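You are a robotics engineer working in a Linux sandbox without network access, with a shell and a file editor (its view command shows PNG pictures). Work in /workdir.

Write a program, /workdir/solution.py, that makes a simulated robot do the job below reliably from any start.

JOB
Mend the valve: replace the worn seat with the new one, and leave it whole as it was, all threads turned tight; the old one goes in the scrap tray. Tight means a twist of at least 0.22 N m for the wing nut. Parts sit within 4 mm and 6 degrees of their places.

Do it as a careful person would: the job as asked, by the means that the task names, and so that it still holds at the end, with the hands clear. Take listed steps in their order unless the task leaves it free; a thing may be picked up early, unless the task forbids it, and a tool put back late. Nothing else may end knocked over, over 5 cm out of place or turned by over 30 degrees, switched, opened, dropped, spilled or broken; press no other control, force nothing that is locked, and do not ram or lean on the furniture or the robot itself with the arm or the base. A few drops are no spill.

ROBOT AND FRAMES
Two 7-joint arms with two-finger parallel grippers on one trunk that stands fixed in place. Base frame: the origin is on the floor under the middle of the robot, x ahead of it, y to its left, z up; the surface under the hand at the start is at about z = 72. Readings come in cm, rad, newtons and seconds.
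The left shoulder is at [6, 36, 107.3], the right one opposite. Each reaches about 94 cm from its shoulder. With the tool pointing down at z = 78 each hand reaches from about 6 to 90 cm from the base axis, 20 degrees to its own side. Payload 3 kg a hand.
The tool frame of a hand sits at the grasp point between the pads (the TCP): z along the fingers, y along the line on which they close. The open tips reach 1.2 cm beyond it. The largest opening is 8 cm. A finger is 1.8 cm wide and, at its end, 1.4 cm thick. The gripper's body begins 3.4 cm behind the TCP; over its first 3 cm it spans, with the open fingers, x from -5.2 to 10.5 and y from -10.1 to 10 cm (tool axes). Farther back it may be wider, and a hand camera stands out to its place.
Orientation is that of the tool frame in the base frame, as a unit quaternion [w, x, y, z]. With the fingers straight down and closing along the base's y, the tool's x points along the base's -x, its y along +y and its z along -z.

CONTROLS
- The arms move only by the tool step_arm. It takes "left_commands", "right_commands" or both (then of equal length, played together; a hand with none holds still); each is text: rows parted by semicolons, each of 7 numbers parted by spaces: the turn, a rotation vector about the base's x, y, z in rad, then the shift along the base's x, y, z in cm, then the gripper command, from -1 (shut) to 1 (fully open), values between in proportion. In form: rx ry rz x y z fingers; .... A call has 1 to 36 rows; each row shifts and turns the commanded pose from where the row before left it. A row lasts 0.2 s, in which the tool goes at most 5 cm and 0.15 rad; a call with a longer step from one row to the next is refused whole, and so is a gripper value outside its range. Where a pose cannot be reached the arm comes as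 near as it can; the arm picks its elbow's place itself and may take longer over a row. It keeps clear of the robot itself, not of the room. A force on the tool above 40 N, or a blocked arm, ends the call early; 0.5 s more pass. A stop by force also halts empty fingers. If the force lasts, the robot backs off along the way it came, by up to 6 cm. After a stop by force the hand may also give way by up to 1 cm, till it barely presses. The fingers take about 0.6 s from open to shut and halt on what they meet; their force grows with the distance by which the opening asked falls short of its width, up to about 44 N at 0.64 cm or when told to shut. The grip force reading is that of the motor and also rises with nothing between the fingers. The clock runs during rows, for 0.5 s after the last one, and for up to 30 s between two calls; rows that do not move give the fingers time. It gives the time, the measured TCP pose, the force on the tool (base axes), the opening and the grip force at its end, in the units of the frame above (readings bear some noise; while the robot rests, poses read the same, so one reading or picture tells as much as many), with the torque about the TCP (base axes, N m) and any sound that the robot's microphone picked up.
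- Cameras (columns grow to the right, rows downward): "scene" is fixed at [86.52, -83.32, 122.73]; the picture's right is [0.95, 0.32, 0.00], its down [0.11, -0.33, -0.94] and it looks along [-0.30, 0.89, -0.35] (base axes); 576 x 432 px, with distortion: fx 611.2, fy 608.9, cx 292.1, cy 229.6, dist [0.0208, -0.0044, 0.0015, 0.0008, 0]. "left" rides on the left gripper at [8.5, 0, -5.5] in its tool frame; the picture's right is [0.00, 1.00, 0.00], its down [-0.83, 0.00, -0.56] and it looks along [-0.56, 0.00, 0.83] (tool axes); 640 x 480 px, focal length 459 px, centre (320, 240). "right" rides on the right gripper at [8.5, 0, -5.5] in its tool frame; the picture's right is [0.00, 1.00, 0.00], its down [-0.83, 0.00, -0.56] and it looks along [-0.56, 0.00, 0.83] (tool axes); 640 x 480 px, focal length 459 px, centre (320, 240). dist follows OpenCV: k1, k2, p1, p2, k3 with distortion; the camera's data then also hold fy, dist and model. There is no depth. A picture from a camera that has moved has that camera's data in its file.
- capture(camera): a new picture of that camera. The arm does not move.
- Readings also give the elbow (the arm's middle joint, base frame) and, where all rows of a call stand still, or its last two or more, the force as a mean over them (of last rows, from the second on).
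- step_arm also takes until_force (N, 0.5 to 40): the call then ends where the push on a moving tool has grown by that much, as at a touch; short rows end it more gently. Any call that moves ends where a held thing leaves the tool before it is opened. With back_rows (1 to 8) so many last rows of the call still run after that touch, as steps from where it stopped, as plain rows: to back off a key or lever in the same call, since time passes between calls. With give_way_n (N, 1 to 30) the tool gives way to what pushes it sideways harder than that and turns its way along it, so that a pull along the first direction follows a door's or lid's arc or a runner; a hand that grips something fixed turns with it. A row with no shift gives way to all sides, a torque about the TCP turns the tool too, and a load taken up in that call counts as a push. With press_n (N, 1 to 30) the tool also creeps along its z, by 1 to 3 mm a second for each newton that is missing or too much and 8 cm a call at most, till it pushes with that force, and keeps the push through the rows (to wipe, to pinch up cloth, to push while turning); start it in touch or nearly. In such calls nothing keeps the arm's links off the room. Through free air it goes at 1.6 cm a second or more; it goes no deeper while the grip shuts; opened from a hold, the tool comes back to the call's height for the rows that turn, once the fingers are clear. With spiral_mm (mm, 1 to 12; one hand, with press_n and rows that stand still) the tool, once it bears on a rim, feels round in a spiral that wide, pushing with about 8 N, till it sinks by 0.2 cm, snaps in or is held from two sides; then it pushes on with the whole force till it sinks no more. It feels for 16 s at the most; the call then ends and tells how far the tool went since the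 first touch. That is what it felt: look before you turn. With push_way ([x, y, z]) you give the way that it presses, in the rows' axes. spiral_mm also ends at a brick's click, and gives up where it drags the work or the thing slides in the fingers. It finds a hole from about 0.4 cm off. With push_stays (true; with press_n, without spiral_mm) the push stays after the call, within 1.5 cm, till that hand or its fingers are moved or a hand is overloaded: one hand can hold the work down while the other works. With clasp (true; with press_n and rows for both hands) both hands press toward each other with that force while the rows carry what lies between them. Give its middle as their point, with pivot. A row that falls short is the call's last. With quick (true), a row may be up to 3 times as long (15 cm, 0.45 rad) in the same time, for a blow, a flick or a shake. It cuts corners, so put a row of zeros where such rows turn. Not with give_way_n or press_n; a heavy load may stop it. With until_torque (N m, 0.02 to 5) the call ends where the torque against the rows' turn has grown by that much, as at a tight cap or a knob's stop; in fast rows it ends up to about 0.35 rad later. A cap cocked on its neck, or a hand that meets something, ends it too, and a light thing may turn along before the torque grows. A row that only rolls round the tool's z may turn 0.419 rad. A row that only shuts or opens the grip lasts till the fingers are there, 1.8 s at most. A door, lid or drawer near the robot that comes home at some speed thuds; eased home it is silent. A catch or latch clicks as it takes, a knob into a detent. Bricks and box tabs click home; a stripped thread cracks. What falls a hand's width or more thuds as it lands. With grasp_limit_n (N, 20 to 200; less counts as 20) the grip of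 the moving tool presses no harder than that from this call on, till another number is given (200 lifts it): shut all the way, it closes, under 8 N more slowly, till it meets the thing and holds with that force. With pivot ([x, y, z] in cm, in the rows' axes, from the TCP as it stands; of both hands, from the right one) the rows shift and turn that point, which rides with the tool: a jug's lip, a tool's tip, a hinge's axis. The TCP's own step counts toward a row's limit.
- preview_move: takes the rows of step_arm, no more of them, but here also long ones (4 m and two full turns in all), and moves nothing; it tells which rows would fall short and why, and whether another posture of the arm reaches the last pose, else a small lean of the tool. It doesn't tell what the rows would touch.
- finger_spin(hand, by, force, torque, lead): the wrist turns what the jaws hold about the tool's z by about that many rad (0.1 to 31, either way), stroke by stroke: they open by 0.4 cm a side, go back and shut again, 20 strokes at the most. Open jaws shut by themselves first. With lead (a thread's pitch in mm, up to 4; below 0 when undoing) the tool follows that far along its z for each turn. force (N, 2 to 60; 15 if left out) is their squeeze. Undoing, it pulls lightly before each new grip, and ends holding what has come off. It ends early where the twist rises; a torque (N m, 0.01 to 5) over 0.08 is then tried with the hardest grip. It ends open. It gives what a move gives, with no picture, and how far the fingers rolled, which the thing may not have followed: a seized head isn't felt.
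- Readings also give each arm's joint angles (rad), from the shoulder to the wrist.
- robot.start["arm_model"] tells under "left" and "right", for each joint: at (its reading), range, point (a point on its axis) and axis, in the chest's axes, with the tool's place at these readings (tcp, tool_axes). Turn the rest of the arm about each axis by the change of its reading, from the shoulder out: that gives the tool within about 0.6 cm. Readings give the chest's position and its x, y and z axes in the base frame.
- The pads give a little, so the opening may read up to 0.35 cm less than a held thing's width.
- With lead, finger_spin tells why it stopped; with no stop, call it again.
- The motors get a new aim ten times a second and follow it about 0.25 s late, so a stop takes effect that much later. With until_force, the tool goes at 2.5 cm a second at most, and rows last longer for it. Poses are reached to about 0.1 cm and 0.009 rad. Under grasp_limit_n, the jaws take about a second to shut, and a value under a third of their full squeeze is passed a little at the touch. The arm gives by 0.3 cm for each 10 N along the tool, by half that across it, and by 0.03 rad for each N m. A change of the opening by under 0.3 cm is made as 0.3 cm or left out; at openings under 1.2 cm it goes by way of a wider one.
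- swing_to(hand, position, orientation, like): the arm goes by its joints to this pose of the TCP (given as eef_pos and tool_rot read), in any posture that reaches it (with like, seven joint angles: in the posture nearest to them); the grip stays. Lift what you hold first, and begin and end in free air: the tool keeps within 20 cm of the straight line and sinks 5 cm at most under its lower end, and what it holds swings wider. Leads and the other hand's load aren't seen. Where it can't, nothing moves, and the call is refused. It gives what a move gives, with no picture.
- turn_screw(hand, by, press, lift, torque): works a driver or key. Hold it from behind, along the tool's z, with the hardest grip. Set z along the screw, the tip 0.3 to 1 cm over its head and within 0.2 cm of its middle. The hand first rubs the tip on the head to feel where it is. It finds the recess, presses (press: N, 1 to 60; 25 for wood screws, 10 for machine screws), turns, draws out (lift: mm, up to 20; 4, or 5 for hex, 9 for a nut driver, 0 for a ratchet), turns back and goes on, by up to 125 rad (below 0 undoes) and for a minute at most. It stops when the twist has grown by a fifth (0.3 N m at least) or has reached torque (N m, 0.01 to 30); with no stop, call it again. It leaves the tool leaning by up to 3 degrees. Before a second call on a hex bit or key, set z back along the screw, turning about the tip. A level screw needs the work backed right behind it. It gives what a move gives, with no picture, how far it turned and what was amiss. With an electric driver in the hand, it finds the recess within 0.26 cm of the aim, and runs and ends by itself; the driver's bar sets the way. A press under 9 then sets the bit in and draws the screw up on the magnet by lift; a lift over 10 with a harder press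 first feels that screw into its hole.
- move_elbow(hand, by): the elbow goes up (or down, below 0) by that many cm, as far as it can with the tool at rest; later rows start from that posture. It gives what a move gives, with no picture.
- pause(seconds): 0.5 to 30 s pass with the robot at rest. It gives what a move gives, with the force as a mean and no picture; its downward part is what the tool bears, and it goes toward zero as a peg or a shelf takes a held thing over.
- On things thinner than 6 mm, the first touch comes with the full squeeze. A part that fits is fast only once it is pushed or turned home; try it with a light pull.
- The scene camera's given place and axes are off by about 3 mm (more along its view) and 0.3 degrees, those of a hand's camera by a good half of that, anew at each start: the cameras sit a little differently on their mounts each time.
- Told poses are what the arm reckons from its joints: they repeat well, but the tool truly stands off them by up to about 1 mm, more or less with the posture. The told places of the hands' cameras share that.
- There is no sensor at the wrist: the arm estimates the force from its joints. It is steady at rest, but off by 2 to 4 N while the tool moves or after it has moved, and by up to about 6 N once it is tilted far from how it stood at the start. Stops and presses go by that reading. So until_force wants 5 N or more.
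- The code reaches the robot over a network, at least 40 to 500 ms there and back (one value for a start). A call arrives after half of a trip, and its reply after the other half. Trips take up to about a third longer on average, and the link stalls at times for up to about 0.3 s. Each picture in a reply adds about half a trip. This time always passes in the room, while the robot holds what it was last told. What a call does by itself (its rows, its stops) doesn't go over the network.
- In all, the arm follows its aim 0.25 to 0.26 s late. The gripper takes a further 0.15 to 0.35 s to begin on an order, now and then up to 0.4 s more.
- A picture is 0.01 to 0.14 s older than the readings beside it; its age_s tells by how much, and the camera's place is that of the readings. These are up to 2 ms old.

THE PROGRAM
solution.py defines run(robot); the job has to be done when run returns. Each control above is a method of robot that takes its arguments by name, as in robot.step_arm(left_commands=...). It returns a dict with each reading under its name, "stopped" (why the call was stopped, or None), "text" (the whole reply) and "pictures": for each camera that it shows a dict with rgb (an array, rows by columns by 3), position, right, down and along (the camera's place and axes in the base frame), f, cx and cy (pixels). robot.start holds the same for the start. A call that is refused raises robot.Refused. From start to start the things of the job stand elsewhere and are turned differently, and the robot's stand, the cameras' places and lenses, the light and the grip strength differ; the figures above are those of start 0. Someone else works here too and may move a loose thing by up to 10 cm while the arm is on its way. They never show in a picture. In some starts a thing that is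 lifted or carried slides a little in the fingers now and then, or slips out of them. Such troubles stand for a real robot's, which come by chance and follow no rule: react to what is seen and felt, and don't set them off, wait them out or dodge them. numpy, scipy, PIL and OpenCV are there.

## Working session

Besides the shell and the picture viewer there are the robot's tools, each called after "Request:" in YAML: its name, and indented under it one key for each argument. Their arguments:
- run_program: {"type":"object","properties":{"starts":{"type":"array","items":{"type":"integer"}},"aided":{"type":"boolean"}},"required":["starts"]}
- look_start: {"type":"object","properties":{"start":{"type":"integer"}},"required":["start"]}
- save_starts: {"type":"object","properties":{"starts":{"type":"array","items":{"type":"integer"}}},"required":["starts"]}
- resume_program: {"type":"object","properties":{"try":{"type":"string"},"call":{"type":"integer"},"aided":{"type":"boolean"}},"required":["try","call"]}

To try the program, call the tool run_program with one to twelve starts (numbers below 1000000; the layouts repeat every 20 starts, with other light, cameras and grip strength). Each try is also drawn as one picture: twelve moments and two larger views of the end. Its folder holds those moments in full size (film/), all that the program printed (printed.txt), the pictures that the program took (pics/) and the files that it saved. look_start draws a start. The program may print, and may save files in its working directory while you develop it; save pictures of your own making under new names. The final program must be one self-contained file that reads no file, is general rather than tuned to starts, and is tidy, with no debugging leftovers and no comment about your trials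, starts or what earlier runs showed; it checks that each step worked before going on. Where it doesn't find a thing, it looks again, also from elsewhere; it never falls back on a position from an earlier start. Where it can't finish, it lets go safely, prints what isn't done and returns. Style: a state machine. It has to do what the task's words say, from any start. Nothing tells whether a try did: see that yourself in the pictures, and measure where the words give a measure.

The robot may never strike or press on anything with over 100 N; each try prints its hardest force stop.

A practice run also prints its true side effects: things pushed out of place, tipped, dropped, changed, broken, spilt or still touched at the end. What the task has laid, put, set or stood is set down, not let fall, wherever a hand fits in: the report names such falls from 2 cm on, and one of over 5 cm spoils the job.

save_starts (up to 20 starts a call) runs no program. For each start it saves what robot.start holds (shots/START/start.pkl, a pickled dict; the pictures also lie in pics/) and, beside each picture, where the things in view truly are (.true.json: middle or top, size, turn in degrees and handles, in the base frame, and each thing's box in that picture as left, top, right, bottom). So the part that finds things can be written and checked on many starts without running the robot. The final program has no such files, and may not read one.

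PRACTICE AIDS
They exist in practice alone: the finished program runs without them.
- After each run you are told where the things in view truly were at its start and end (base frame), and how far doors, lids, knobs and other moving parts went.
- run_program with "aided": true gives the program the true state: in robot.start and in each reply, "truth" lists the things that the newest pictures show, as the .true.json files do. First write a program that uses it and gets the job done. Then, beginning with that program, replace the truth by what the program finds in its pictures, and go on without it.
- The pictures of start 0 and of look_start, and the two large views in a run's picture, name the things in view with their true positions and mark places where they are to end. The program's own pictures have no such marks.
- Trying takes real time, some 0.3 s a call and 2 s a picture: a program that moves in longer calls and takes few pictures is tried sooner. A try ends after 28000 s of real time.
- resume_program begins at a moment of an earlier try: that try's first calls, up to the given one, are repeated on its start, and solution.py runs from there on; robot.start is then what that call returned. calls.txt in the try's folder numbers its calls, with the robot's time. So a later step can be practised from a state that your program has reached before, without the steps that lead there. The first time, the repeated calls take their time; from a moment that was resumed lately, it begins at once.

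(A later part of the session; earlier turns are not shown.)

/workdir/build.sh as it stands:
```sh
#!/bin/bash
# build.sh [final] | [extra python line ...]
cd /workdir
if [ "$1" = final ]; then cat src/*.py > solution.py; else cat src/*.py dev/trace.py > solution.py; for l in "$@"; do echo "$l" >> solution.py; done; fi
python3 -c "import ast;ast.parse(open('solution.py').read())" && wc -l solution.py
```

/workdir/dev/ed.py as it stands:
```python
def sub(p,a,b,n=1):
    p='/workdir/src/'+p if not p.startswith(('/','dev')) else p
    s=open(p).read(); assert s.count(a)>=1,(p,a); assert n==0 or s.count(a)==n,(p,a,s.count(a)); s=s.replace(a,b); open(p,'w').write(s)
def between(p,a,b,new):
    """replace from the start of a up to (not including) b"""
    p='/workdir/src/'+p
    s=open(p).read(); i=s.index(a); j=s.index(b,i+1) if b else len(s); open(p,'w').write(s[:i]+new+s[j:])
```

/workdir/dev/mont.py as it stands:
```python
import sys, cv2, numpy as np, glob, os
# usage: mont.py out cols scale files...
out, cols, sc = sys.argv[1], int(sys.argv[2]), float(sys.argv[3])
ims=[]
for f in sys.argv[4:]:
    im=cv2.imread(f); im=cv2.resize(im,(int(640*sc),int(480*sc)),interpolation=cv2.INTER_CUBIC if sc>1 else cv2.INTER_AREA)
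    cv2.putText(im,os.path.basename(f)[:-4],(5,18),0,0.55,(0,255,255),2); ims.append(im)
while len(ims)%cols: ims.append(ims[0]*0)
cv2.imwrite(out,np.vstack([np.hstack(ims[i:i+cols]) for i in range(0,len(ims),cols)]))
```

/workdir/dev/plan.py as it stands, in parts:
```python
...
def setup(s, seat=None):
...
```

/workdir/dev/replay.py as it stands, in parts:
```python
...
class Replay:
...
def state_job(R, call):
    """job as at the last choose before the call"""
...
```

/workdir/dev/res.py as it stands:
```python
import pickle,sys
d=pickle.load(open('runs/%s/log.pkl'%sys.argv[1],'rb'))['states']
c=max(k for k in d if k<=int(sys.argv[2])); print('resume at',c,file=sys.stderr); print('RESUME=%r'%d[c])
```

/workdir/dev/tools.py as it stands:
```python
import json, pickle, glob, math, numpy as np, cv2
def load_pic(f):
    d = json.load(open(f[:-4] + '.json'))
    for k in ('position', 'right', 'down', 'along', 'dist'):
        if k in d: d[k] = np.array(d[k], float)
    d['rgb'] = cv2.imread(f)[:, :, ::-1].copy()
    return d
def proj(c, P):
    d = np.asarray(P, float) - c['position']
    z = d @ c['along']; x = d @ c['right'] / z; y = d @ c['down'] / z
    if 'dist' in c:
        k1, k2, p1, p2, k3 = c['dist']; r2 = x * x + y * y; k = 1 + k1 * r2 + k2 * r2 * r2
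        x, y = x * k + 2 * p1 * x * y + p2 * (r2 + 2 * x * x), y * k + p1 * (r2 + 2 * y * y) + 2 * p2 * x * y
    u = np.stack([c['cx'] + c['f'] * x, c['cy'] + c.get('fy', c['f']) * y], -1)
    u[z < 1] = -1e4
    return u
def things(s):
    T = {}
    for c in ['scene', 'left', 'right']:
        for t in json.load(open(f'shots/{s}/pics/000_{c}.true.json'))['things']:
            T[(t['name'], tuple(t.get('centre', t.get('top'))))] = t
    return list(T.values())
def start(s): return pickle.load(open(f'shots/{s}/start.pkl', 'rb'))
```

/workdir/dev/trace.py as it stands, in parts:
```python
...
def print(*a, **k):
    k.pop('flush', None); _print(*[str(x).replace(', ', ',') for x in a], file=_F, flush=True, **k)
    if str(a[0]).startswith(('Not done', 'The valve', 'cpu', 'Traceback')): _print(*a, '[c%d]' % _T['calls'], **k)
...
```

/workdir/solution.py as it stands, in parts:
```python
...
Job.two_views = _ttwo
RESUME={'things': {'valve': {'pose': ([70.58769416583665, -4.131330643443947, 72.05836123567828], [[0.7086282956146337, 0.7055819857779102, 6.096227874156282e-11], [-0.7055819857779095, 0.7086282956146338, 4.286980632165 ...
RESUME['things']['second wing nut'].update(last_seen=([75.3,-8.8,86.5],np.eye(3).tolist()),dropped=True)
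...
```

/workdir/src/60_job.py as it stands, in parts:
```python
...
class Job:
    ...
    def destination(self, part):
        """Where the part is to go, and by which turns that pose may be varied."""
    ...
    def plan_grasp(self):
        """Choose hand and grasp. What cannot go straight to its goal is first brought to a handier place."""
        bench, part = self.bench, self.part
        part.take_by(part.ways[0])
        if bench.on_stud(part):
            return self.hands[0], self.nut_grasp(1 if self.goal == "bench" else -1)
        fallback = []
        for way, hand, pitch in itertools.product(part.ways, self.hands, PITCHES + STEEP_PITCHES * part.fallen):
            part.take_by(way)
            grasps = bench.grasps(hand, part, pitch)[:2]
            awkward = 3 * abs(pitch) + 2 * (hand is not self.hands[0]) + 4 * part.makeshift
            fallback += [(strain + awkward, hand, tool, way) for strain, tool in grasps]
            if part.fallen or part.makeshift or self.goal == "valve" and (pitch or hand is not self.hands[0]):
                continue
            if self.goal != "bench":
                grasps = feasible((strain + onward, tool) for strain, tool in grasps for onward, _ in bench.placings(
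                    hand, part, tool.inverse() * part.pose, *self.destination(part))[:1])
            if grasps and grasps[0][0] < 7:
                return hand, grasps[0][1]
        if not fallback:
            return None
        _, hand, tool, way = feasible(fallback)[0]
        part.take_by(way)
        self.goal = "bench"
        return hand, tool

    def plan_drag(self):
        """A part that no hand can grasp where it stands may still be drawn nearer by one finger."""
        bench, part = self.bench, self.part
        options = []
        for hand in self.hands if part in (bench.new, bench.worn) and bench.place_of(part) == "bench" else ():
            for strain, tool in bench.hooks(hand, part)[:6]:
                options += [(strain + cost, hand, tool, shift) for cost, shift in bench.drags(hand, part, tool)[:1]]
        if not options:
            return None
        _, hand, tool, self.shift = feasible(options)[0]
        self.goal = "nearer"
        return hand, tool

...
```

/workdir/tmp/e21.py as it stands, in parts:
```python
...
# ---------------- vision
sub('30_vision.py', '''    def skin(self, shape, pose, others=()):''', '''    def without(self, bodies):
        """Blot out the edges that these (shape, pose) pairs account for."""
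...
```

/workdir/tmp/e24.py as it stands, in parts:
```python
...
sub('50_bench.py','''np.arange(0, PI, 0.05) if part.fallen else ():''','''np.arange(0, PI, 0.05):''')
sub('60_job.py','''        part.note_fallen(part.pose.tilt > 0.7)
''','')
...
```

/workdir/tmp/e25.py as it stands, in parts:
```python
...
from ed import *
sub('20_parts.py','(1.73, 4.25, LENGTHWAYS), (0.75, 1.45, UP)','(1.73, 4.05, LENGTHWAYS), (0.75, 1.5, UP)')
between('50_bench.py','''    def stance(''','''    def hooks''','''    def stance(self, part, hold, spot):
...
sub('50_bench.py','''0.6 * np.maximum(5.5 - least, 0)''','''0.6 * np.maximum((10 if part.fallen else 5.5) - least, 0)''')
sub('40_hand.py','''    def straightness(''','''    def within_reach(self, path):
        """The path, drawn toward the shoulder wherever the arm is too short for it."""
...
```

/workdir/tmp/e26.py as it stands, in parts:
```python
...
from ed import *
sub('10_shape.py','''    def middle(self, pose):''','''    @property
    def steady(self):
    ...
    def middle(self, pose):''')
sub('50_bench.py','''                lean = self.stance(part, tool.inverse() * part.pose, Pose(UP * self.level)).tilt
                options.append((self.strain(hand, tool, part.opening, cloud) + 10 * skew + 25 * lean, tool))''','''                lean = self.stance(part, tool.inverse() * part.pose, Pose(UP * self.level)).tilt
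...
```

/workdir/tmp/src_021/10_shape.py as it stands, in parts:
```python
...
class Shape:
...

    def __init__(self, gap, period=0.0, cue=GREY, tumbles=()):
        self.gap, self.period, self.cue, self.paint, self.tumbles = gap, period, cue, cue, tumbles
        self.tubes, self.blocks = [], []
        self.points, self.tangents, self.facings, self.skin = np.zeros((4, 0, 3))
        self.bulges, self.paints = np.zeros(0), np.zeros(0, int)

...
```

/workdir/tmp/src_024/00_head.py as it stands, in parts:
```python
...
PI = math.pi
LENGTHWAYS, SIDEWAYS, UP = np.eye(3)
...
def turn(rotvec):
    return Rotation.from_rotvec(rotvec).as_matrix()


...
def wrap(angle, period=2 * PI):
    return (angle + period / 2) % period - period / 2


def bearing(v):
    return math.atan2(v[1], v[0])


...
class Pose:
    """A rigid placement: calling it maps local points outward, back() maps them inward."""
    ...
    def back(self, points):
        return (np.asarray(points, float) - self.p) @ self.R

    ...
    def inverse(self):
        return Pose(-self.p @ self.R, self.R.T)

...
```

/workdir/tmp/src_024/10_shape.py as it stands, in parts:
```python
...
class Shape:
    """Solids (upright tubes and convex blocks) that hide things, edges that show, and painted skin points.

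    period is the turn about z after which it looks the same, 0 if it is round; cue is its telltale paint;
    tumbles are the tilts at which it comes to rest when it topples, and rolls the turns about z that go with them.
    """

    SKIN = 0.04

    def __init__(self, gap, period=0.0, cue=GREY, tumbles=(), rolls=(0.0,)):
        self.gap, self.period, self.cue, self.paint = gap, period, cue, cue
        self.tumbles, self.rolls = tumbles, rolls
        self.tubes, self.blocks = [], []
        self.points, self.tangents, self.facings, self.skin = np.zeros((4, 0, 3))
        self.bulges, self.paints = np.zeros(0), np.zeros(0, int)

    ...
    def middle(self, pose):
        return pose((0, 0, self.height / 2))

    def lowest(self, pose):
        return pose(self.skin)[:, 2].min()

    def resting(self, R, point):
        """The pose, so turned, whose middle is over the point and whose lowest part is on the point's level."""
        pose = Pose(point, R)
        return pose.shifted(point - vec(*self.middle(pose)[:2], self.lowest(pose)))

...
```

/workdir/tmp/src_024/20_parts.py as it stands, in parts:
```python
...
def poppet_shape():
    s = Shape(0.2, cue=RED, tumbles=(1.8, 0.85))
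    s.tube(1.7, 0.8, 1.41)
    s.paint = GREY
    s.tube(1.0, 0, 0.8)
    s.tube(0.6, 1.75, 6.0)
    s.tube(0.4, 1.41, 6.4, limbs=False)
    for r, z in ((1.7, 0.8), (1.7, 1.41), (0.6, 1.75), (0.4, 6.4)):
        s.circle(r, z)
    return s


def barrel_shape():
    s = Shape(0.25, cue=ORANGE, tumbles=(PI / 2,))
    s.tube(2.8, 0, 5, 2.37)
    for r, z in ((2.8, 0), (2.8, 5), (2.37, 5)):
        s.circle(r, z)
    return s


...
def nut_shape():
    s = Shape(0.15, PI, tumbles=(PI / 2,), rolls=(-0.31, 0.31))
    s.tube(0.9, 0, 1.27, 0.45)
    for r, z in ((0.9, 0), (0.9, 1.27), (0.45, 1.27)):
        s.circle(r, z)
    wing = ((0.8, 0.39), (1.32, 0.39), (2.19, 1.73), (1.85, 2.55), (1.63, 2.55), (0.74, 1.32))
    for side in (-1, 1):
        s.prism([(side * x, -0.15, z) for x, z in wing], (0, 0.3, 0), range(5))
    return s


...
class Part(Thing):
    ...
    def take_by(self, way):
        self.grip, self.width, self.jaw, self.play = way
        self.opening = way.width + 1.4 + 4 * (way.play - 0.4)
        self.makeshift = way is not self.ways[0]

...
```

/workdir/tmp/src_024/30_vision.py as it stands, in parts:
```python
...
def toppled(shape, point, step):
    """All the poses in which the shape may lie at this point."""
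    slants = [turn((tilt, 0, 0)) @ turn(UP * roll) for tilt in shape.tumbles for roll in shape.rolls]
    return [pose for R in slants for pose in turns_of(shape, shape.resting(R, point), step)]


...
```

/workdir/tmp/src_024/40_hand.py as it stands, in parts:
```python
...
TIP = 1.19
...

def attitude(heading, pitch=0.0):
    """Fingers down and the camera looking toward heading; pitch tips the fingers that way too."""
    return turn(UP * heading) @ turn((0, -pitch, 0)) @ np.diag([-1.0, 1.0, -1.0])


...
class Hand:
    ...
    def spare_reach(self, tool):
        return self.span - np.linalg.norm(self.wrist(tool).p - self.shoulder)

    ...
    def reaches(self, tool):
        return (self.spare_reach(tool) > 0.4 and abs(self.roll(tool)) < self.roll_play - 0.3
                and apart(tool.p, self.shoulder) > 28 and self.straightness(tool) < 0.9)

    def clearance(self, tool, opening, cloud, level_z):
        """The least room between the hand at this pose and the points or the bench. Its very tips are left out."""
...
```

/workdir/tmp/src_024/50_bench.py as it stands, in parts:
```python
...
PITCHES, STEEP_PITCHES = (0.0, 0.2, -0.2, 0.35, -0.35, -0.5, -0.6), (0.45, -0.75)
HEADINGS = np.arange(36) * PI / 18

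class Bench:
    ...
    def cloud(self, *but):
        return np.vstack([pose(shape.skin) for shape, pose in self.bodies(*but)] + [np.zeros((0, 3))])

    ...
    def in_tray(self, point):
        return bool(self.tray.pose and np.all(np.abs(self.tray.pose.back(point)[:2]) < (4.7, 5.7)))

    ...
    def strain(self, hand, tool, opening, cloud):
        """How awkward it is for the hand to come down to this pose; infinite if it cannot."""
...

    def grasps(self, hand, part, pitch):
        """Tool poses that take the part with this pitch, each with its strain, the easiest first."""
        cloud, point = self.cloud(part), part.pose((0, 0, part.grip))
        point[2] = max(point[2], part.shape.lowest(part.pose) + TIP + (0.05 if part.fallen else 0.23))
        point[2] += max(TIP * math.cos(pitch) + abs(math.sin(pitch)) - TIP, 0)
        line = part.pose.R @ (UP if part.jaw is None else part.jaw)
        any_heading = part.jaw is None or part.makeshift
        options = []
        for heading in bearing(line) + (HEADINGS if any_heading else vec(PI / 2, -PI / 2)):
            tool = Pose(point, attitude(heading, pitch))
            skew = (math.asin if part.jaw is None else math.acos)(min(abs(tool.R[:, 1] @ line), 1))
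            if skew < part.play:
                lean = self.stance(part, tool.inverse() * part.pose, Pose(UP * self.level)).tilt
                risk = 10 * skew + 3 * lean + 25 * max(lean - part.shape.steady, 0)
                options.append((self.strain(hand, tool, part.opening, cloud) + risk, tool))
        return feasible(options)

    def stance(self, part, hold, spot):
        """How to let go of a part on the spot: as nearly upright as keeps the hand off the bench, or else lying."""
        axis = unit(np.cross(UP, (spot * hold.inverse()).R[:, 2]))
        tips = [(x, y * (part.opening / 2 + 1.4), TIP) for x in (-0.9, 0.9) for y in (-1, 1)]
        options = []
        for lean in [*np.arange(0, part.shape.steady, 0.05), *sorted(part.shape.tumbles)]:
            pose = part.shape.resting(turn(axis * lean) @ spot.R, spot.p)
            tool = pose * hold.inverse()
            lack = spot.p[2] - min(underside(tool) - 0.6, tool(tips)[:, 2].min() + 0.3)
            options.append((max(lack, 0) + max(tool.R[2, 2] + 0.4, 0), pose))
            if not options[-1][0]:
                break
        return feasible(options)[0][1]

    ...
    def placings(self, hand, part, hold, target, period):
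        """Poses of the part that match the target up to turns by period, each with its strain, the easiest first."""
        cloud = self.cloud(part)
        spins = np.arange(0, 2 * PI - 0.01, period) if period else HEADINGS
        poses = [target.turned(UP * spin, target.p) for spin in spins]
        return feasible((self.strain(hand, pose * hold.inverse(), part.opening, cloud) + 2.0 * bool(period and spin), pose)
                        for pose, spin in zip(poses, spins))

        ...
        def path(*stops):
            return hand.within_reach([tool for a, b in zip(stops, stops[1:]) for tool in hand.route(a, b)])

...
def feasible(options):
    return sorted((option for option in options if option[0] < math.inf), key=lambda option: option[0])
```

```bash
cd /workdir && cat dev/replay.py dev/slips.sh; grep -h "Found:.*nut" runs/0*/trace.txt | sed 's/.*Found: //' | awk '{print $4,$7,$8}' | sort | uniq | head -70 | column -c 200
```

```text
"""offline replay of a try's replies"""
import sys, glob, pickle, os; sys.path.insert(0,'dev')
from tools import *
exec(''.join(open(f).read() for f in sorted(glob.glob('src/*.py'))))
class Replay:
    class Refused(Exception): pass
    def __init__(s, run):
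        s.d='runs/%s/'%run; L=pickle.load(open(s.d+'log.pkl','rb')); s.log=L['log']; s.states=L['states']; s.n=0
        s.start=dict(L['start']); s.start['pictures']={c:load_pic(s.d+'pics/000_%s.png'%c) for c in ('scene','left','right')}
        files=[f for f in sorted(glob.glob(s.d+'pics/*.png')) if '/000_' not in f]
        caps=[i for i,l in enumerate(s.log) if l[0]=='capture']
        s.pic=dict(zip(caps,files))
    def __getattr__(s,name):
        def call(**kw):
            n,k,r=s.log[s.n]; assert n==name,(s.n,n,name); r=dict(r)
            if n=='capture': r['pictures']={k['camera']:load_pic(s.pic[s.n])}
            s.n+=1; return r
        return call
def state_job(R, call):
    """job as at the last choose before the call"""
    j=Job(R); d=R.states[max(k for k in R.states if k<=call)]; b=j.bench
    P=lambda p: Pose(p[0],np.array(p[1])) if p else None
    for t in [b.valve,b.tray,b.leaflet]+b.parts:
        for k,v in d['things'][t.name].items(): setattr(t,k,P(v) if k in ('pose','last_seen') else v)
    by={h.side:h for h in j.hands}; j.hands=[by[x[0]] for x in d['hands']]
    for h,x in zip(j.hands,d['hands']): h.calibration,h.aim,h.opening=P(x[1]),P(x[2]),x[3]
    j.hand=by[d['hand']]; b.bare=np.unpackbits(np.array(d['bare'],np.uint8))[:CELLS*CELLS].reshape(CELLS,CELLS).astype(bool)
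    return j
def shot_at(R, j, call):
    """the picture of that call (1-based)"""
    R.n=call-1; h=[h for h in j.hands if h.side==R.log[R.n][1]['camera']][0]; h._read([l[2] for l in R.log[:R.n] if h.side+'_eef_pos' in l[2]][-1]); return h.look()
def overlay(shot, bodies, out):
    im=np.ascontiguousarray(shot.image.astype(np.uint8)[:,:,::-1])
    for s,p in bodies:
        for q in shot.outline(s,p)[1]: cv2.circle(im,tuple((q*16).astype(int)),14,(0,255,0),-1,cv2.LINE_AA,4)
    if out: cv2.imwrite(out,im)
    return im
for d in runs/$1; do echo "--- $d"; grep "Made slip\|Found\|Trouble\|make_room" $d/trace.txt | grep -v "slipped out" | sed 's/\[([^;]*$//; s/ yaw[-0-9]*//; s/\[[0-9.,-]*\] tilt/tilt/; s/ cpu\([0-9]*\) .*/ cpu\1/; s/wing //; s/Made slip:/SLIP/; s/Found:/  F/;s/Trouble:/  T/' | uniq -c | cut -c6-110 | awk '{k=$0; if (c[k]++<2) print}'; donebash: column: command not found
```

```bash
cd /workdir && grep -h "Found:.*nut" runs/019*/trace.txt runs/02[01]*/trace.txt | sed 's/.*Found: //' | awk '{print $7,$8,$NF}' | sed 's/\[(\[//' | python3 -c "
import sys,re
seen=set()
for l in sys.stdin:
    t,uv,tr=l.split(None,2); k=re.findall(r',(\d+)\)',tr); key=tuple(round(float(x)/2) for x in uv[4:-1].split(',')[:2])
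    if key in seen: continue
    seen.add(key); print(t,uv,k,end=' | ')
"; cat > dev/why.py <<'E'
import sys; sys.path.insert(0,'dev')
from replay import *
R=Replay('027_start3'); j=state_job(R,24); b=j.bench; p=b.nuts[1]; j.part=p; j.goal='bench'
print(p.pose.p,p.pose.tilt,p.pose.R.round(2))
for ign in ([], [x for x in b.parts if x is not p]):
  b.ignored=ign; cloud=b.cloud(p)
  for way in p.ways:
    p.take_by(way)
    for hand in j.hands:
        out=[]
        for pitch in PITCHES+STEEP_PITCHES:
            point=p.pose((0,0,p.grip)); point[2]=max(point[2],p.shape.lowest(p.pose)+TIP+.05); point[2]+=max(TIP*math.cos(pitch)+abs(math.sin(pitch))-TIP,0)
            line=p.pose.R@(UP if p.jaw is None else p.jaw)
            for h in bearing(line)+HEADINGS:
                tool=Pose(point,attitude(h,pitch)); skew=(math.asin if p.jaw is None else math.acos)(min(abs(tool.R[:,1]@line),1))
                if skew<p.play: out.append((round(min(hand.spare_reach(tool)-0.4,hand.clearance(tool,p.opening,cloud,b.level)-.3),1),pitch,round(wrap(h),1),round(hand.spare_reach(tool),1),round(hand.clearance(tool,p.opening,cloud,b.level),1),hand.reaches(tool)))
        print(len(ign),way[:2],hand.side,sorted(out)[::-1][:2])
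E
python3 dev/why.py | sed 's/np.float64//g;s/np.//g'
```

```text
tilt0.0 uvz[-5.9,-10.3,-0.0] ['0', '0'] | tilt0.0 uvz[-5.6,-16.0,-0.0] ['0', '0'] | tilt0.0 uvz[6.7,0.1,11.8] ['0', '0'] | tilt0.0 uvz[-7.1,-16.4,-0.0] ['0', '0'] | tilt0.0 uvz[0.4,-15.9,-0.0] ['0', '0'] | tilt0.0 uvz[2.4,-8.3,0.0] ['0', '0'] | tilt0.6 uvz[5.9,-1.1,11.1] ['0', '0'] | tilt90.3 uvz[7.1,-6.2,0.8] ['0', '90'] | tilt0.0 uvz[-1.4,-6.2,-0.0] ['0', '0'] | tilt0.0 uvz[18.0,-1.1,-0.0] ['0', '0'] | tilt0.0 uvz[18.0,-0.8,-0.0] ['0', '0'] | tilt0.0 uvz[1.7,-9.3,-0.0] ['0', '0'] | tilt85.1 uvz[-2.2,-12.6,0.6] ['0', '90'] | tilt88.8 uvz[17.7,-17.7,0.7] ['0', '90'] | tilt0.0 uvz[10.9,-15.0,-0.0] ['0', '0'] | tilt0.0 uvz[-3.1,-6.1,-0.0] ['0', '0'] | tilt0.0 uvz[15.9,-3.2,-0.0] ['0', '0'] | tilt0.0 uvz[9.2,-7.4,-0.0] ['0', '0'] | tilt0.0 uvz[10.1,-5.0,0.0] ['0', '0'] | tilt0.0 uvz[3.3,-6.1,-0.0] ['0', '0'] | tilt0.0 uvz[0.9,-14.2,0.0] ['0', '0'] | tilt0.0 uvz[-10.0,-13.7,0.0] ['0', '0'] | tilt0.0 uvz[0.1,-12.1,-0.0] ['0', '0'] | tilt0.0 uvz[1.8,-15.0,-0.0] ['0', '0'] | tilt0.0 uvz[2.4,-13.5,-0.0] ['0', '0'] | tilt138.9 uvz[1.5,11.4,2.6] ['0', '120'] | tilt90.5 uvz[8.7,-11.4,0.8] ['0', '90'] | tilt89.9 uvz[7.3,-10.4,0.8] ['0', '90'] | tilt0.0 uvz[-4.0,-15.0,-0.0] ['0', '0'] | Traceback (most recent call last):
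  File "/workdir/dev/why.py", line 3, in <module>
    R=Replay('027_start3'); j=state_job(R,24); b=j.bench; p=b.nuts[1]; j.part=p; j.goal='bench'
  File "/workdir/dev/replay.py", line 9, in __init__
    s.start=dict(L['start']); s.start['pictures']={c:load_pic(s.d+'pics/000_%s.png'%c) for c in ('scene','left','right')}
                                                     ~~~~~~~~^^^^^^^^^^^^^^^^^^^^^^^^^
  File "/workdir/dev/tools.py", line 3, in load_pic
    d = json.load(open(f[:-4] + '.json'))
                  ~~~~^^^^^^^^^^^^^^^^^^
FileNotFoundError: [Errno 2] No such file or directory: 'runs/027_start3/pics/000_scene.json'
```

View /workdir/runs/027_start3/film/03_397s.png

```text
The path /workdir/runs/027_start3/film/03_397s.png does not exist. Please provide a valid path.
```

```bash
cd /workdir && ls runs/027_start3/film runs/027_start3/pics | head -24 | tr '\n' ' '; python3 - <<'E'
import sys; sys.path.insert(0,'dev')
from ed import *
sub('dev/replay.py',"s.start['pictures']={c:load_pic(s.d+'pics/000_%s.png'%c) for c in ('scene','left','right')}","s.start['pictures']={c:load_pic(s.d+'pics/000_%s.png'%c) for c in ('scene','left','right') if os.path.exists(s.d+'pics/000_%s.png'%c)}")
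E
python3 dev/why.py | sed 's/np.float64//g;s/np.//g'; ls runs/027_start3/ov*c24* ; python3 dev/mont.py tmp/m.png 2 1.0 runs/027_start3/ov*c24.jpg
```

```text
runs/027_start3/film: 00_134s.png 01_201s.png 02_234s.png 03_286s.png 04_345s.png 05_431s.png 06_507s.png 07_616s.png 08_703s.png 09_828s.png 10_949s.png 11_1101s.png  runs/027_start3/pics: 079_right.json 079_right.png 081_right.json 081_right.png 084_right.json 084_right.png 087_right.json 087_right.png 090_right.json [ 7.89458642e+01 -3.65292298e-02  7.34367916e+01] 2.0470244955507457 [[-0.88 -0.21 -0.43]
 [-0.48  0.41  0.78]
 [ 0.01  0.89 -0.46]]
0 (1.45, 1.7) right []
0 (1.45, 1.7) left []
0 (1.73, 4.05) right [((-0.3), 0.45, (1.7), (0.1), 0.0, False_), (-0.3, 0.35, (-0.7), (0.2), 0.0, False_)]
0 (1.73, 4.05) left [(-0.3, 0.45, (-0.7), (5.8), 0.0, True_), (-0.3, 0.45, (-0.9), (5.4), 0.0, True_)]
0 (0.75, 1.5) right []
0 (0.75, 1.5) left []
0 (0.9, 1.5) right [(-0.3, 0.45, (0.9), (4.4), 0.0, True_), (-0.3, 0.45, (0.7), (4.7), 0.0, True_)]
0 (0.9, 1.5) left [(-0.3, 0.45, (0.9), (0.2), 0.0, False_), (-0.3, 0.45, (0.7), (1.5), 0.0, True_)]
7 (1.45, 1.7) right []
7 (1.45, 1.7) left []
7 (1.73, 4.05) right [((-0.3), 0.45, (1.7), (0.1), 0.0, False_), (-0.3, 0.45, (-0.7), (0.5), 0.0, True_)]
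7 (1.73, 4.05) left [(-0.3, 0.45, (-0.7), (5.8), 0.0, True_), (-0.3, 0.45, (-0.9), (5.4), 0.0, True_)]
7 (0.75, 1.5) right []
7 (0.75, 1.5) left []
7 (0.9, 1.5) right [(-0.3, 0.45, (1.4), (2.3), 0.0, True_), (-0.3, 0.45, (1.2), (3.2), 0.0, True_)]
7 (0.9, 1.5) left [(-0.3, 0.45, (0.9), (0.2), 0.0, False_), (-0.3, 0.45, (0.7), (1.5), 0.0, True_)]
runs/027_start3/ov018_c24.jpg
runs/027_start3/ov019_c24.jpg
```

View /workdir/tmp/m.png

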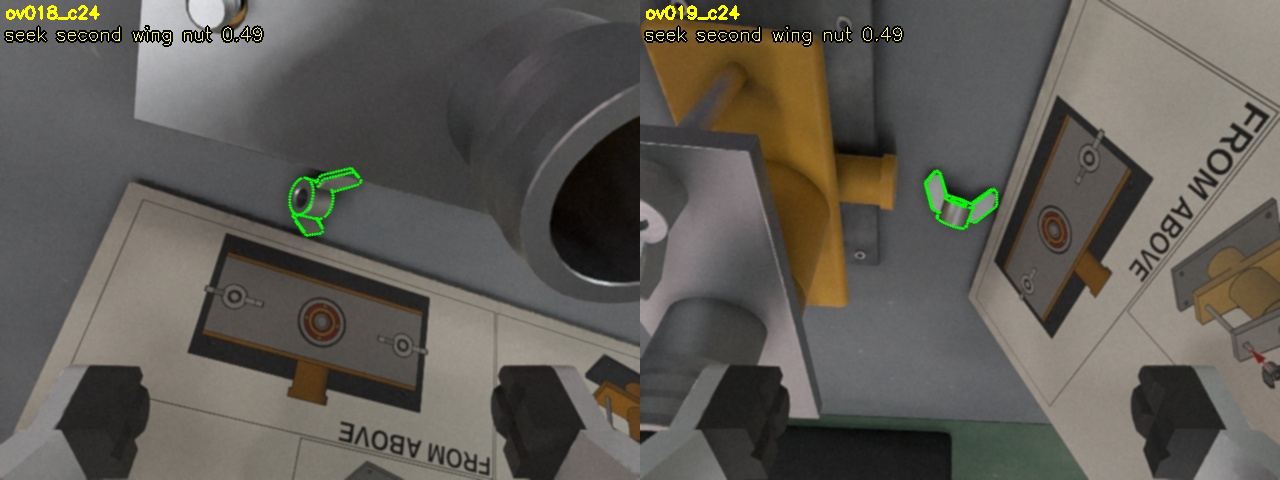

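```bash
cd /workdir && cat > dev/why.py <<'E'
import sys; sys.path.insert(0,'dev')
from replay import *
R=Replay('027_start3'); j=state_job(R,24); b=j.bench; p=b.nuts[1]; j.part=p; j.goal='bench'
print('leaflet', b.valve.pose.back(b.leaflet.pose.p).round(1), round(b.leaflet.pose.yaw-b.valve.pose.yaw,2), 'nut to leaflet', b.leaflet.pose.back(p.shape.middle(p.pose)).round(1))
loose=[x for x in b.parts if x is not p]
for name,ign in (('all',[]),('stripped',loose),('no leaflet',[b.leaflet]),('neither',loose+[b.leaflet])):
  b.ignored=ign; cloud=b.cloud(p)
  for way in p.ways[1::2]:
    p.take_by(way)
    for hand in j.hands:
        out=[]
        for pitch,side in itertools.product(np.arange(-.7,.71,.1),(0,)):
            point=p.pose((0,0,p.grip)); point[2]=max(point[2],p.shape.lowest(p.pose)+TIP+.05); point[2]+=max(TIP*math.cos(pitch)+abs(math.sin(pitch))-TIP,0)
            line=p.pose.R@(UP if p.jaw is None else p.jaw)
            for h in bearing(line)+HEADINGS:
                tool=Pose(point,attitude(h,pitch)); skew=(math.asin if p.jaw is None else math.acos)(min(abs(tool.R[:,1]@line),1))
                if skew<p.play and hand.reaches(tool): out.append([round(float(x),1) for x in (hand.clearance(tool,p.opening,cloud,b.level),pitch,wrap(h-b.valve.pose.yaw),skew,hand.spare_reach(tool))])
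        print(name,way[:2],hand.side,sorted(out)[::-1][:3])
E
python3 dev/why.py
```

```text
leaflet [-9.9 12.7  0. ] -0.1 nut to leaflet [12.2 -2.4  0.8]
all (1.73, 4.05) right [[-0.3, 0.5, 0.1, 0.3, 0.6], [-0.3, -0.5, -3.1, 0.3, 0.6], [-0.5, -0.6, -3.1, 0.3, 0.8]]
all (1.73, 4.05) left [[0.0, 0.5, 0.1, 0.3, 6.2], [0.0, 0.5, -0.1, 0.2, 5.9], [0.0, 0.5, -0.3, 0.0, 5.3]]
all (0.9, 1.5) right [[0.0, 0.5, 1.8, 0.7, 4.3], [0.0, 0.5, 1.6, 0.6, 4.9], [0.0, 0.5, 1.5, 0.5, 5.2]]
all (0.9, 1.5) left [[0.0, 0.5, 1.5, 0.5, 1.6], [0.0, 0.4, 1.5, 0.5, 1.3], [0.0, 0.3, 1.5, 0.5, 0.8]]
stripped (1.73, 4.05) right [[0.0, 0.5, 0.1, 0.3, 0.6], [0.0, -0.5, -3.1, 0.3, 0.6], [0.0, -0.6, -3.1, 0.3, 0.8]]
stripped (1.73, 4.05) left [[0.0, 0.5, 0.1, 0.3, 6.2], [0.0, 0.5, -0.1, 0.2, 5.9], [0.0, 0.5, -0.3, 0.0, 5.3]]
stripped (0.9, 1.5) right [[0.0, 0.5, 2.2, 1.0, 2.6], [0.0, 0.5, 2.0, 0.8, 3.6], [0.0, 0.5, 1.8, 0.7, 4.3]]
stripped (0.9, 1.5) left [[0.0, 0.5, 1.5, 0.5, 1.6], [0.0, 0.5, 1.3, 0.5, 2.9], [0.0, 0.5, 1.1, 0.5, 3.9]]
no leaflet (1.73, 4.05) right [[-0.3, 0.5, 0.1, 0.3, 0.6], [-0.3, -0.5, -3.1, 0.3, 0.6], [-0.5, -0.6, -3.1, 0.3, 0.8]]
no leaflet (1.73, 4.05) left [[0.0, 0.5, 0.1, 0.3, 6.2], [0.0, 0.5, -0.1, 0.2, 5.9], [0.0, 0.5, -0.3, 0.0, 5.3]]
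no leaflet (0.9, 1.5) right [[0.0, 0.5, 1.8, 0.7, 4.3], [0.0, 0.5, 1.6, 0.6, 4.9], [0.0, 0.5, 1.5, 0.5, 5.2]]
no leaflet (0.9, 1.5) left [[0.0, 0.5, 1.5, 0.5, 1.6], [0.0, 0.4, 1.5, 0.5, 1.3], [0.0, 0.3, 1.5, 0.5, 0.8]]
neither (1.73, 4.05) right [[0.0, 0.5, 0.1, 0.3, 0.6], [0.0, -0.5, -3.1, 0.3, 0.6], [0.0, -0.6, -3.1, 0.3, 0.8]]
neither (1.73, 4.05) left [[0.0, 0.5, 0.1, 0.3, 6.2], [0.0, 0.5, -0.1, 0.2, 5.9], [0.0, 0.5, -0.3, 0.0, 5.3]]
neither (0.9, 1.5) right [[0.0, 0.5, 2.2, 1.0, 2.6], [0.0, 0.5, 2.0, 0.8, 3.6], [0.0, 0.5, 1.8, 0.7, 4.3]]
neither (0.9, 1.5) left [[0.0, 0.5, 1.5, 0.5, 1.6], [0.0, 0.5, 1.3, 0.5, 2.9], [0.0, 0.5, 1.1, 0.5, 3.9]]
```

```bash
cd /workdir && cat dev/plan.py | head -50; python3 - <<'E'
import sys; sys.path.insert(0,'dev')
from ed import *
sub('40_hand.py','''def attitude(heading, pitch=0.0):
    """Fingers down and the camera looking toward heading; pitch tips the fingers that way too."""
    return turn(UP * heading) @ turn((0, -pitch, 0)) @ np.diag([-1.0, 1.0, -1.0])''','''def attitude(heading, pitch=0.0, cant=0.0):
    """Fingers down and the camera looking toward heading; pitch tips the fingers that way too, and cant to the side."""
    return turn(UP * heading) @ turn((cant, -pitch, 0)) @ np.diag([-1.0, 1.0, -1.0])''')
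sub('50_bench.py','''    def grasps(self, hand, part, pitch):
        """Tool poses that take the part with this pitch, each with its strain, the easiest first."""''','''    def grasps(self, hand, part, pitch, cant=0.0):
        """Tool poses that take the part at this slant, each with its strain, the easiest first."""''')
sub('50_bench.py','''        point[2] += max(TIP * math.cos(pitch) + abs(math.sin(pitch)) - TIP, 0)
''','''        point[2] += max(TIP * math.cos(pitch) + abs(math.sin(pitch)) - TIP, 0) + abs(cant) * (part.opening / 2 + 0.7)
''')
sub('50_bench.py','tool = Pose(point, attitude(heading, pitch))\n            skew','tool = Pose(point, attitude(heading, pitch, cant))\n            skew')
between('60_job.py','''        fallback = []
        for way, hand, pitch in''','''    def plan_drag''','''        fallback = []
        for cants in CANTS:
            for way, hand, pitch, cant in itertools.product(part.ways, self.hands, PITCHES + STEEP_PITCHES * part.fallen, cants):
                part.take_by(way)
                grasps = bench.grasps(hand, part, pitch, cant)[:2]
                awkward = 3 * abs(pitch) + 2 * (hand is not self.hands[0]) + 4 * part.makeshift
                fallback += [(strain + awkward, hand, tool, way) for strain, tool in grasps]
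                if cant or part.fallen or part.makeshift or self.goal == "valve" and (pitch or hand is not self.hands[0]):
                    continue
                if self.goal != "bench":
                    grasps = feasible((strain + onward, tool) for strain, tool in grasps for onward, _ in bench.placings(
                        hand, part, tool.inverse() * part.pose, *self.destination(part))[:1])
                if grasps and grasps[0][0] < 7:
                    return hand, grasps[0][1]
            if fallback:
                _, hand, tool, way = feasible(fallback)[0]
                part.take_by(way)
                self.goal = "bench"
                return hand, tool
        return None

''')
sub('50_bench.py','HEADINGS = np','CANTS = (0.0,), (0.14, -0.14), (0.26, -0.26)\nHEADINGS = np')
sub('20_parts.py','s = Shape(0.15, PI, tumbles=(PI / 2,), rolls=(-0.31, 0.31))','s = Shape(0.15, PI, tumbles=((PI / 2, -0.31), (PI / 2, 0.31), (2.09, 0)))')
sub('20_parts.py','tumbles=(1.8, 0.85))','tumbles=((1.8, 0), (0.85, 0)))')
sub('20_parts.py','tumbles=(PI / 2,))','tumbles=((PI / 2, 0),))')
sub('10_shape.py','''    tumbles are the tilts at which it comes to rest when it topples, and rolls the turns about z that go with them.''','''    tumbles are the ways in which it comes to rest when it topples, each a tilt and a turn about its own z.''')
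sub('10_shape.py','''tumbles=(), rolls=(0.0,)):
        self.gap, self.period, self.cue, self.paint = gap, period, cue, cue
        self.tumbles, self.rolls = tumbles, rolls
''','''tumbles=()):
        self.gap, self.period, self.cue, self.paint, self.tumbles = gap, period, cue, cue, tumbles
''')
sub('30_vision.py','for tilt in shape.tumbles for roll in shape.rolls]','for tilt, roll in shape.tumbles]')
sub('50_bench.py','*sorted(part.shape.tumbles)]','*sorted(tilt for tilt, _ in part.shape.tumbles)]')
E
cat > dev/why.py <<'E'
import sys,time; sys.path.insert(0,'dev')
from replay import *
R=Replay('027_start3'); j=state_job(R,24); b=j.bench; p=b.nuts[1]; j.part=p; j.goal='bench'
loose=[x for x in b.parts if x is not p]
for name,ign in (('all',[]),('stripped',loose)):
    b.ignored=ign; t=time.time(); r=j.plan_grasp(); print(name, r and (r[0].side, r[1].R[:,2].round(2), p.grip, p.width, b.strain(*r,p.opening,b.cloud(p))), time.time()-t)
E
python3 dev/why.py
```

```text
"""offline: run the planner over the whole job with true poses"""
import sys, glob, time; sys.path.insert(0,'dev')
from tools import *
exec(''.join(open(f).read() for f in sorted(glob.glob('src/*.py'))))
class R:
    Refused=KeyError
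    def __init__(s,st): s.start=st
def setup(s, seat=None):
    T=things(s); g=lambda n:[t for t in T if t['name']==n]
    j=Job(R(start(s))); b=j.bench
    v=(g('valve barrel') or g('outlet cover'))[0]; y=math.radians((g('outlet cover') or [v])[0]['yaw'])
    b.valve.pose=Pose.upright((*v['centre'][:2],72),y); b.place_valve(b.valve.pose)
    j.hands.sort(key=lambda h:apart(h.shoulder,b.valve.pose.p)); j.hand=j.hands[0]
    b.new.pose=Pose((*g('new seat')[0]['centre'][:2],72)) if seat is None else Pose(b.valve.pose((*seat,0)))
    t=g('scrap tray'); b.tray.pose=Pose.upright((*t[0]['centre'][:2],72),math.radians(t[0]['yaw'])) if t else Pose.upright(b.valve.pose((-22,0,0)),y)
    l=g('leaflet')
    if l:
        ly=math.radians(l[0]['yaw']); b.leaflet.pose=Pose.upright(Pose.upright((*l[0]['centre'][:2],72),ly)((0,-9.65,0)),ly)
    else: b.leaflet.pose=Pose.upright(b.valve.pose((8.6,7.4,0) if s==11 else (0,16,0)),y)
    steps=(np.arange(CELLS)-CELLS//2)*CELL; U,V=np.meshgrid(steps,steps,indexing='ij')
    L=b.leaflet.pose.back(b.cells)
    b.bare=(abs(U)<32)&(V>-26)&(V<18)&~((abs(L[...,0])<22)&(L[...,1]>-1))&~((abs(U)<9.5)&(abs(V)<6))
    for th in (b.new,b.tray): b.bare&=np.linalg.norm(b.cells-th.pose.p,axis=2)>th.shape.radius+0.5
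    for h in j.hands: h.pose=h.aim=Pose((h.shoulder[0]+34,h.shoulder[1],110),attitude(0.0))
    return j
def pitch(tool): return math.asin(-tool.R[2,0])
def play(j, only=None, verbose=True):
    b=j.bench; out=[]
    for n in range(30):
        st=j.choose()
        if st.__name__!='locate' or j.goal=='tight': break
        part=j.part
        try: hand,tool=j.plan_grasp() or j.plan_drag()
        except Trouble as e: out.append('!!'+str(e)); break
        j.hand=hand; hand.aim=hand.pose=tool; cl=hand.clearance(tool,part.opening,b.cloud(part),72)
        hand.part,hand.hold=part,tool.inverse()*part.pose; g0=j.goal
        try: tg=j.plan_placing()
        except Trouble as e: out.append('!!'+str(e)); break
        t2=tg*hand.hold.inverse(); hand.aim=hand.pose=t2; hand.part=None
        part.pose,part.place=tg,j.goal
        odd=abs(pitch(tool))>0.01 or hand is not j.hands[0] or cl<0.55 or g0!=j.goal or (part in(b.new,b.worn) and j.goal=='bench')
        if verbose>1 or odd: out.append('%s>%s[%s p%.2f c%.1f uv%s]'%(part.name,j.goal,hand.side[0],pitch(tool),cl,np.round(b.valve.pose.back(tg.p)[:2]).astype(int).tolist()))
    else: out.append('!!loop')
    return out
if __name__=='__main__':
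    for s in map(int,sys.argv[2:]) if sys.argv[2:] else range(20):
        t=time.time(); o=play(setup(s),verbose=int(sys.argv[1])); print(s,'%.0fs'%(time.time()-t),' '.join(o))
all None 4.419398784637451
stripped ('left', array([ 0.07, -0.12, -0.99]), 0.75, 1.5, np.float64(4.493393520159069)) 2.068305015563965
```

```bash
cd /workdir && nproc && cat > dev/cover.py <<'E'
import sys; sys.argv=[sys.argv[0]]+sys.argv[1:]; sys.path.insert(0,'dev')
exec(open('dev/plan.py').read().split("if __name__")[0])
from multiprocessing import Pool
name=sys.argv[1]
def one(a):
    s,v=a; j=setup(s); b=j.bench; p=[x for x in b.parts if name in x.name][0]; rng=np.random.default_rng(s*100+v+50); row=''
    b.ignored=[x for x in b.parts if x is not p]; j.part=p
    for u in range(-15,16,3):
        c=b.valve.pose((u,v,0)); L=b.leaflet.pose.back(c); r=min(p.shape.radius,2.8)*.7
        if abs(u)<8.4+r and abs(v)<4.4+r or abs(L[0])<21 and L[1]>-r or b.in_tray(c): row+=' '; continue
        tu=p.shape.tumbles[rng.integers(len(p.shape.tumbles))] if p.shape.tumbles else (0,0)
        p.pose=p.shape.resting(turn(UP*rng.uniform(0,7))@turn((tu[0],0,0))@turn(UP*tu[1]),c); p.place='askew'; j.goal='bench'
        r=j.plan_grasp(); row+='#' if not r else 'c' if abs(r[1].R[2,1])>.05 else '.'
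    return row
S=[int(x) for x in sys.argv[2:]]; V=list(range(13,-12,-3))
with Pool(4) as P: out=P.map(one,[(s,v) for v in V for s in S],1)
print('    '+' | '.join('%-11d'%s for s in S))
for i,v in enumerate(V): print('%3d '%v+' | '.join(out[i*len(S):(i+1)*len(S)]))
E
export OMP_NUM_THREADS=1 OPENBLAS_NUM_THREADS=1; time python3 dev/cover.py nut 0 3 5 7 9 12 13 18 19
```

```text
2
    0           | 3           | 5           | 7           | 9           | 12          | 13          | 18          | 19         
 13 ........... |          ## | .....c      | ......##### | ........... | .           | .....     # |   ....c#### | .....cc#c##
 10 ........... | ...ccc#  ## | ........... | .....cc#### | ........... | ...cc.#     | ......c## # | ......ccccc | ...........
  7 ........... | ......c##c. | ........... | .....c##### | ........... | ......c##cc | ......cccc. | c.....c#cc. | ........cc.
  4 ..       .. | ..       c. | .c       .. | ..       cc | ..       .. | ..       c. | c.       c. |  .       .. | ..       ..
  1 ..       .. | ..       .. |  .       .. | ..       c. | ..       .. | ..       .. |  c       .. | ..       .. | ..       ..
 -2 ..       .. | ..       .. |  c       .. | ..       .. | ..       .. | ..       .. |  c       .. | ..       .. | ..       ..
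 -5 ..       .. | ..       .. | ..       .. | ..       .. | ..       .. | ..       .. |  .       .. | ..       .. | ..       ..
 -8 ........... | ........... | ........... | ........... |  c......... |  .......... |  c......... | ........... | ...........
-11 ........... | ........... | ........... | ........... |   ......... |  .......... | ........... | ........... | ...........
real	6m41.163s
user	13m9.330s
sys	0m0.363s
```

```bash
cd /workdir && ./build.sh "$(python3 dev/res.py 021_start3 57)" "RESUME['things']['second wing nut'].update(last_seen=([75.3,-8.8,86.5],np.eye(3).tolist()),dropped=True)" "STOP_IF=lambda s,st: _T['calls']>450"
```

```text
2230 solution.pyresume at 57
```

Request:
resume_program:
  try: "021_start3"
  call: 57
  aided: true

```text
start 3: the program ran to its end; ended at 1139 s after 431 calls; force stops 0; side effects: none; picture: runs/028_start3/film.png
truly, at the start (base frame, cm): new seat middle [61.5, 6.1, 72.8], turned 32.0 degrees; valve barrel middle [70.6, -4.2, 79.0], turned -45.0 degrees; stem guide middle [70.6, -4.2, 82.0], turned -45.0 degrees; outlet cover middle [70.6, -4.2, 84.9], turned -45.0 degrees; wing nut middle [66.0, 0.5, 84.3], turned -45.0 degrees; wing nut middle [75.3, -8.8, 84.3], turned -45.0 degrees; scrap top [52.7, 14.4, 72.4], turned -25.0 degrees; leaflet middle [80.1, 17.9, 85.3], turned -50.0 degrees; scrap tray middle [52.7, 14.4, 73.2], turned -25.0 degrees
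truly, at the end (base frame, cm): new seat middle [70.7, -4.1, 77.3], turned 47.0 degrees; valve poppet middle [70.6, -4.2, 80.5], turned 15.0 degrees; valve barrel middle [70.6, -4.2, 79.0], turned -39.0 degrees; stem guide middle [70.7, -4.2, 82.0], turned -43.0 degrees; outlet cover middle [70.6, -4.2, 84.9], turned -45.0 degrees; wing nut middle [66.0, 0.5, 84.3], turned 144.0 degrees; wing nut middle [75.3, -8.8, 84.3], turned 139.0 degrees; worn seat middle [52.6, 14.4, 73.2], turned -118.0 degrees; scrap top [52.7, 14.4, 72.4], turned -25.0 degrees
The valve has its new seat, both nuts are tight, and the worn seat is in the scrap tray. [c430]
cpu 251 s, clock 1139, calls 431, troubles 6 [c431]
```

```bash
cd /workdir && grep  "^== .*\(locate\|make_room\|seek\)\|Trouble\|Made\|Found\|seek score" runs/028_start3/trace.txt | cut -c1-190 | head -70
```

```text
== c0 t0 seek second wing nut 
    seek score 0.52
Found: second wing nut askew [78.94,-0.03,73.5] yaw-152 tilt120.8 uvz[3.0,8.8,1.4] cpu180 [78.4,0.9,72.9] [([66.0,0.5,84.3],-45.0,0),([78.5,0.9,72.8],28.0,120)]
== c24 t258 locate second wing nut bench
== c24 t258 make_room second wing nut bench
== c24 t258 locate first wing nut bench
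== c70 t387 locate second wing nut bench
== c70 t387 make_room second wing nut bench
== c70 t387 locate cover bench
== c84 t418 locate second wing nut bench
== c84 t418 make_room second wing nut bench
== c84 t418 locate stem guide bench
== c98 t447 locate second wing nut bench
== c98 t447 make_room second wing nut bench
== c98 t447 locate barrel bench
Trouble: the barrel slipped out of the fingers.
== c108 t470 seek barrel bench
    seek score 0.57
Found: barrel valve [70.55,-4.03,76.58] yaw-44 tilt2.3 uvz[-0.1,0.0,4.5] cpu1 [70.6,-3.9,79.1] [([70.7,-3.9,79.0],-39.0,0)]
== c112 t474 locate second wing nut bench
== c112 t474 make_room second wing nut bench
== c112 t474 locate barrel bench
== c126 t503 locate second wing nut bench
== c126 t503 make_room second wing nut bench
== c126 t503 locate poppet bench
Trouble: the poppet slipped out of the fingers.
== c136 t526 seek poppet bench
    seek score 0.57
Found: poppet askew [66.58,-14.28,74.03] yaw16 tilt103.2 uvz[4.3,-10.0,2.0] cpu8 [67.5,-17.3,73.3] [([67.6,-17.3,73.2],41.0,103)]
== c140 t531 locate second wing nut bench
== c140 t531 make_room second wing nut bench
== c140 t531 locate worn seat bench
Trouble: the worn seat slipped out of the fingers.
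== c150 t561 seek worn seat bench
    seek score 0.61
Found: worn seat bench [62.85,-12.43,72.06] yaw-112 tilt0.0 uvz[0.4,-11.3,-0.0] cpu1 [62.9,-12.4,72.9] [([62.9,-12.5,72.8],-104.0,0)]
== c154 t565 locate second wing nut bench
== c168 t600 seek second wing nut bench
    seek score 0.59
Found: second wing nut askew [57.33,-19.79,73.04] yaw-137 tilt93.5 uvz[1.6,-20.4,1.0] cpu8 [56.4,-18.9,73.0] [([58.6,-12.6,73.2],7.0,0),([56.5,-18.9,72.9],45.0,90)]
== c173 t613 locate second wing nut bench
Trouble: the second wing nut does not show where it was put.
== c191 t652 seek second wing nut bench
    seek score 0.56
Found: second wing nut bench [73.94,-32.19,72.06] yaw-99 tilt0.0 uvz[22.2,-17.5,-0.0] cpu1 [73.9,-32.2,73.3] [([58.6,-12.6,73.2],7.0,0),([74.0,-32.2,73.2],80.0,0)]
== c195 t658 locate poppet bench
== c209 t686 locate worn seat tray
== c223 t712 locate new seat valve
== c240 t738 locate poppet valve
Trouble: the poppet slipped out of the fingers.
== c250 t755 seek poppet valve
    seek score 0.87
Found: poppet bench [54.1,-18.38,72.06] yaw54 tilt0.0 uvz[-1.6,-21.7,-0.0] cpu1 [54.1,-18.4,75.3] [([54.2,-18.4,75.2],-6.0,0)]
== c254 t760 locate poppet valve
== c271 t786 locate barrel valve
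== c288 t813 locate stem guide valve
== c305 t840 locate cover valve
== c322 t867 locate first wing nut valve
Trouble: the first wing nut has shifted in the fingers.
== c366 t980 locate second wing nut valve
== c413 t1106 locate first wing nut tight
```

```bash
cd /workdir && ./build.sh "$(python3 dev/res.py 021_start13 372)" "STOP_IF=lambda s,st: _T['calls']>450"
```

```text
2229 solution.pyresume at 372
```

Request:
resume_program:
  try: "021_start13"
  call: 372
  aided: true

```text
start 13: the program ran to its end; ended at 1292 s after 203 calls; force stops 0; side effects: none; picture: runs/029_start13/film.png
truly, at the start (base frame, cm): new seat middle [69.8, -17.7, 72.8], turned 130.0 degrees; valve barrel middle [70.6, -4.2, 79.0], turned -45.0 degrees; stem guide middle [70.6, -4.2, 82.0], turned -45.0 degrees; outlet cover middle [70.6, -4.2, 84.9], turned -45.0 degrees; wing nut middle [66.0, 0.5, 84.3], turned -45.0 degrees; wing nut middle [75.3, -8.8, 84.3], turned -45.0 degrees; scrap top [56.5, 5.6, 72.4], turned -45.0 degrees; scrap tray middle [56.5, 5.6, 73.2], turned -45.0 degrees; leaflet middle [85.8, 16.9, 85.3], turned -61.0 degrees
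truly, at the end (base frame, cm): valve barrel middle [70.7, -4.2, 79.0], turned -47.0 degrees; stem guide middle [70.7, -4.2, 82.0], turned -47.0 degrees; outlet cover middle [70.6, -4.1, 84.9], turned -45.0 degrees; wing nut middle [66.0, 0.5, 84.3], turned 157.0 degrees; wing nut middle [75.3, -8.8, 84.3], turned 135.0 degrees; worn seat middle [56.2, 5.3, 73.2], turned -54.0 degrees; scrap top [56.4, 5.5, 72.4], turned -46.0 degrees
The valve has its new seat, both nuts are tight, and the worn seat is in the scrap tray. [c202]
cpu 18 s, clock 1292, calls 203, troubles 0 [c203]
```

```bash
cd /workdir && grep  "^== .*\(locate\|make_room\|seek\)\|Trouble\|Made\|Found\|seek score" runs/029_start13/trace.txt | cut -c1-190 | head -50
```

```text
== c0 t0 locate second wing nut valve
== c0 t0 make_room second wing nut valve
== c0 t0 locate first wing nut bench
== c2 t776 locate second wing nut bench
== c2 t776 make_room second wing nut bench
== c2 t776 locate first wing nut bench
== c52 t937 locate second wing nut bench
== c52 t937 make_room second wing nut bench
== c52 t937 locate cover bench
== c66 t966 locate second wing nut bench
== c80 t993 locate cover valve
== c97 t1023 locate first wing nut valve
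== c138 t1131 locate second wing nut valve
== c185 t1261 locate first wing nut tight
```

```bash
cd /workdir && cp -r src tmp/src_030 && ./build.sh
```

```text
2227 solution.py
```

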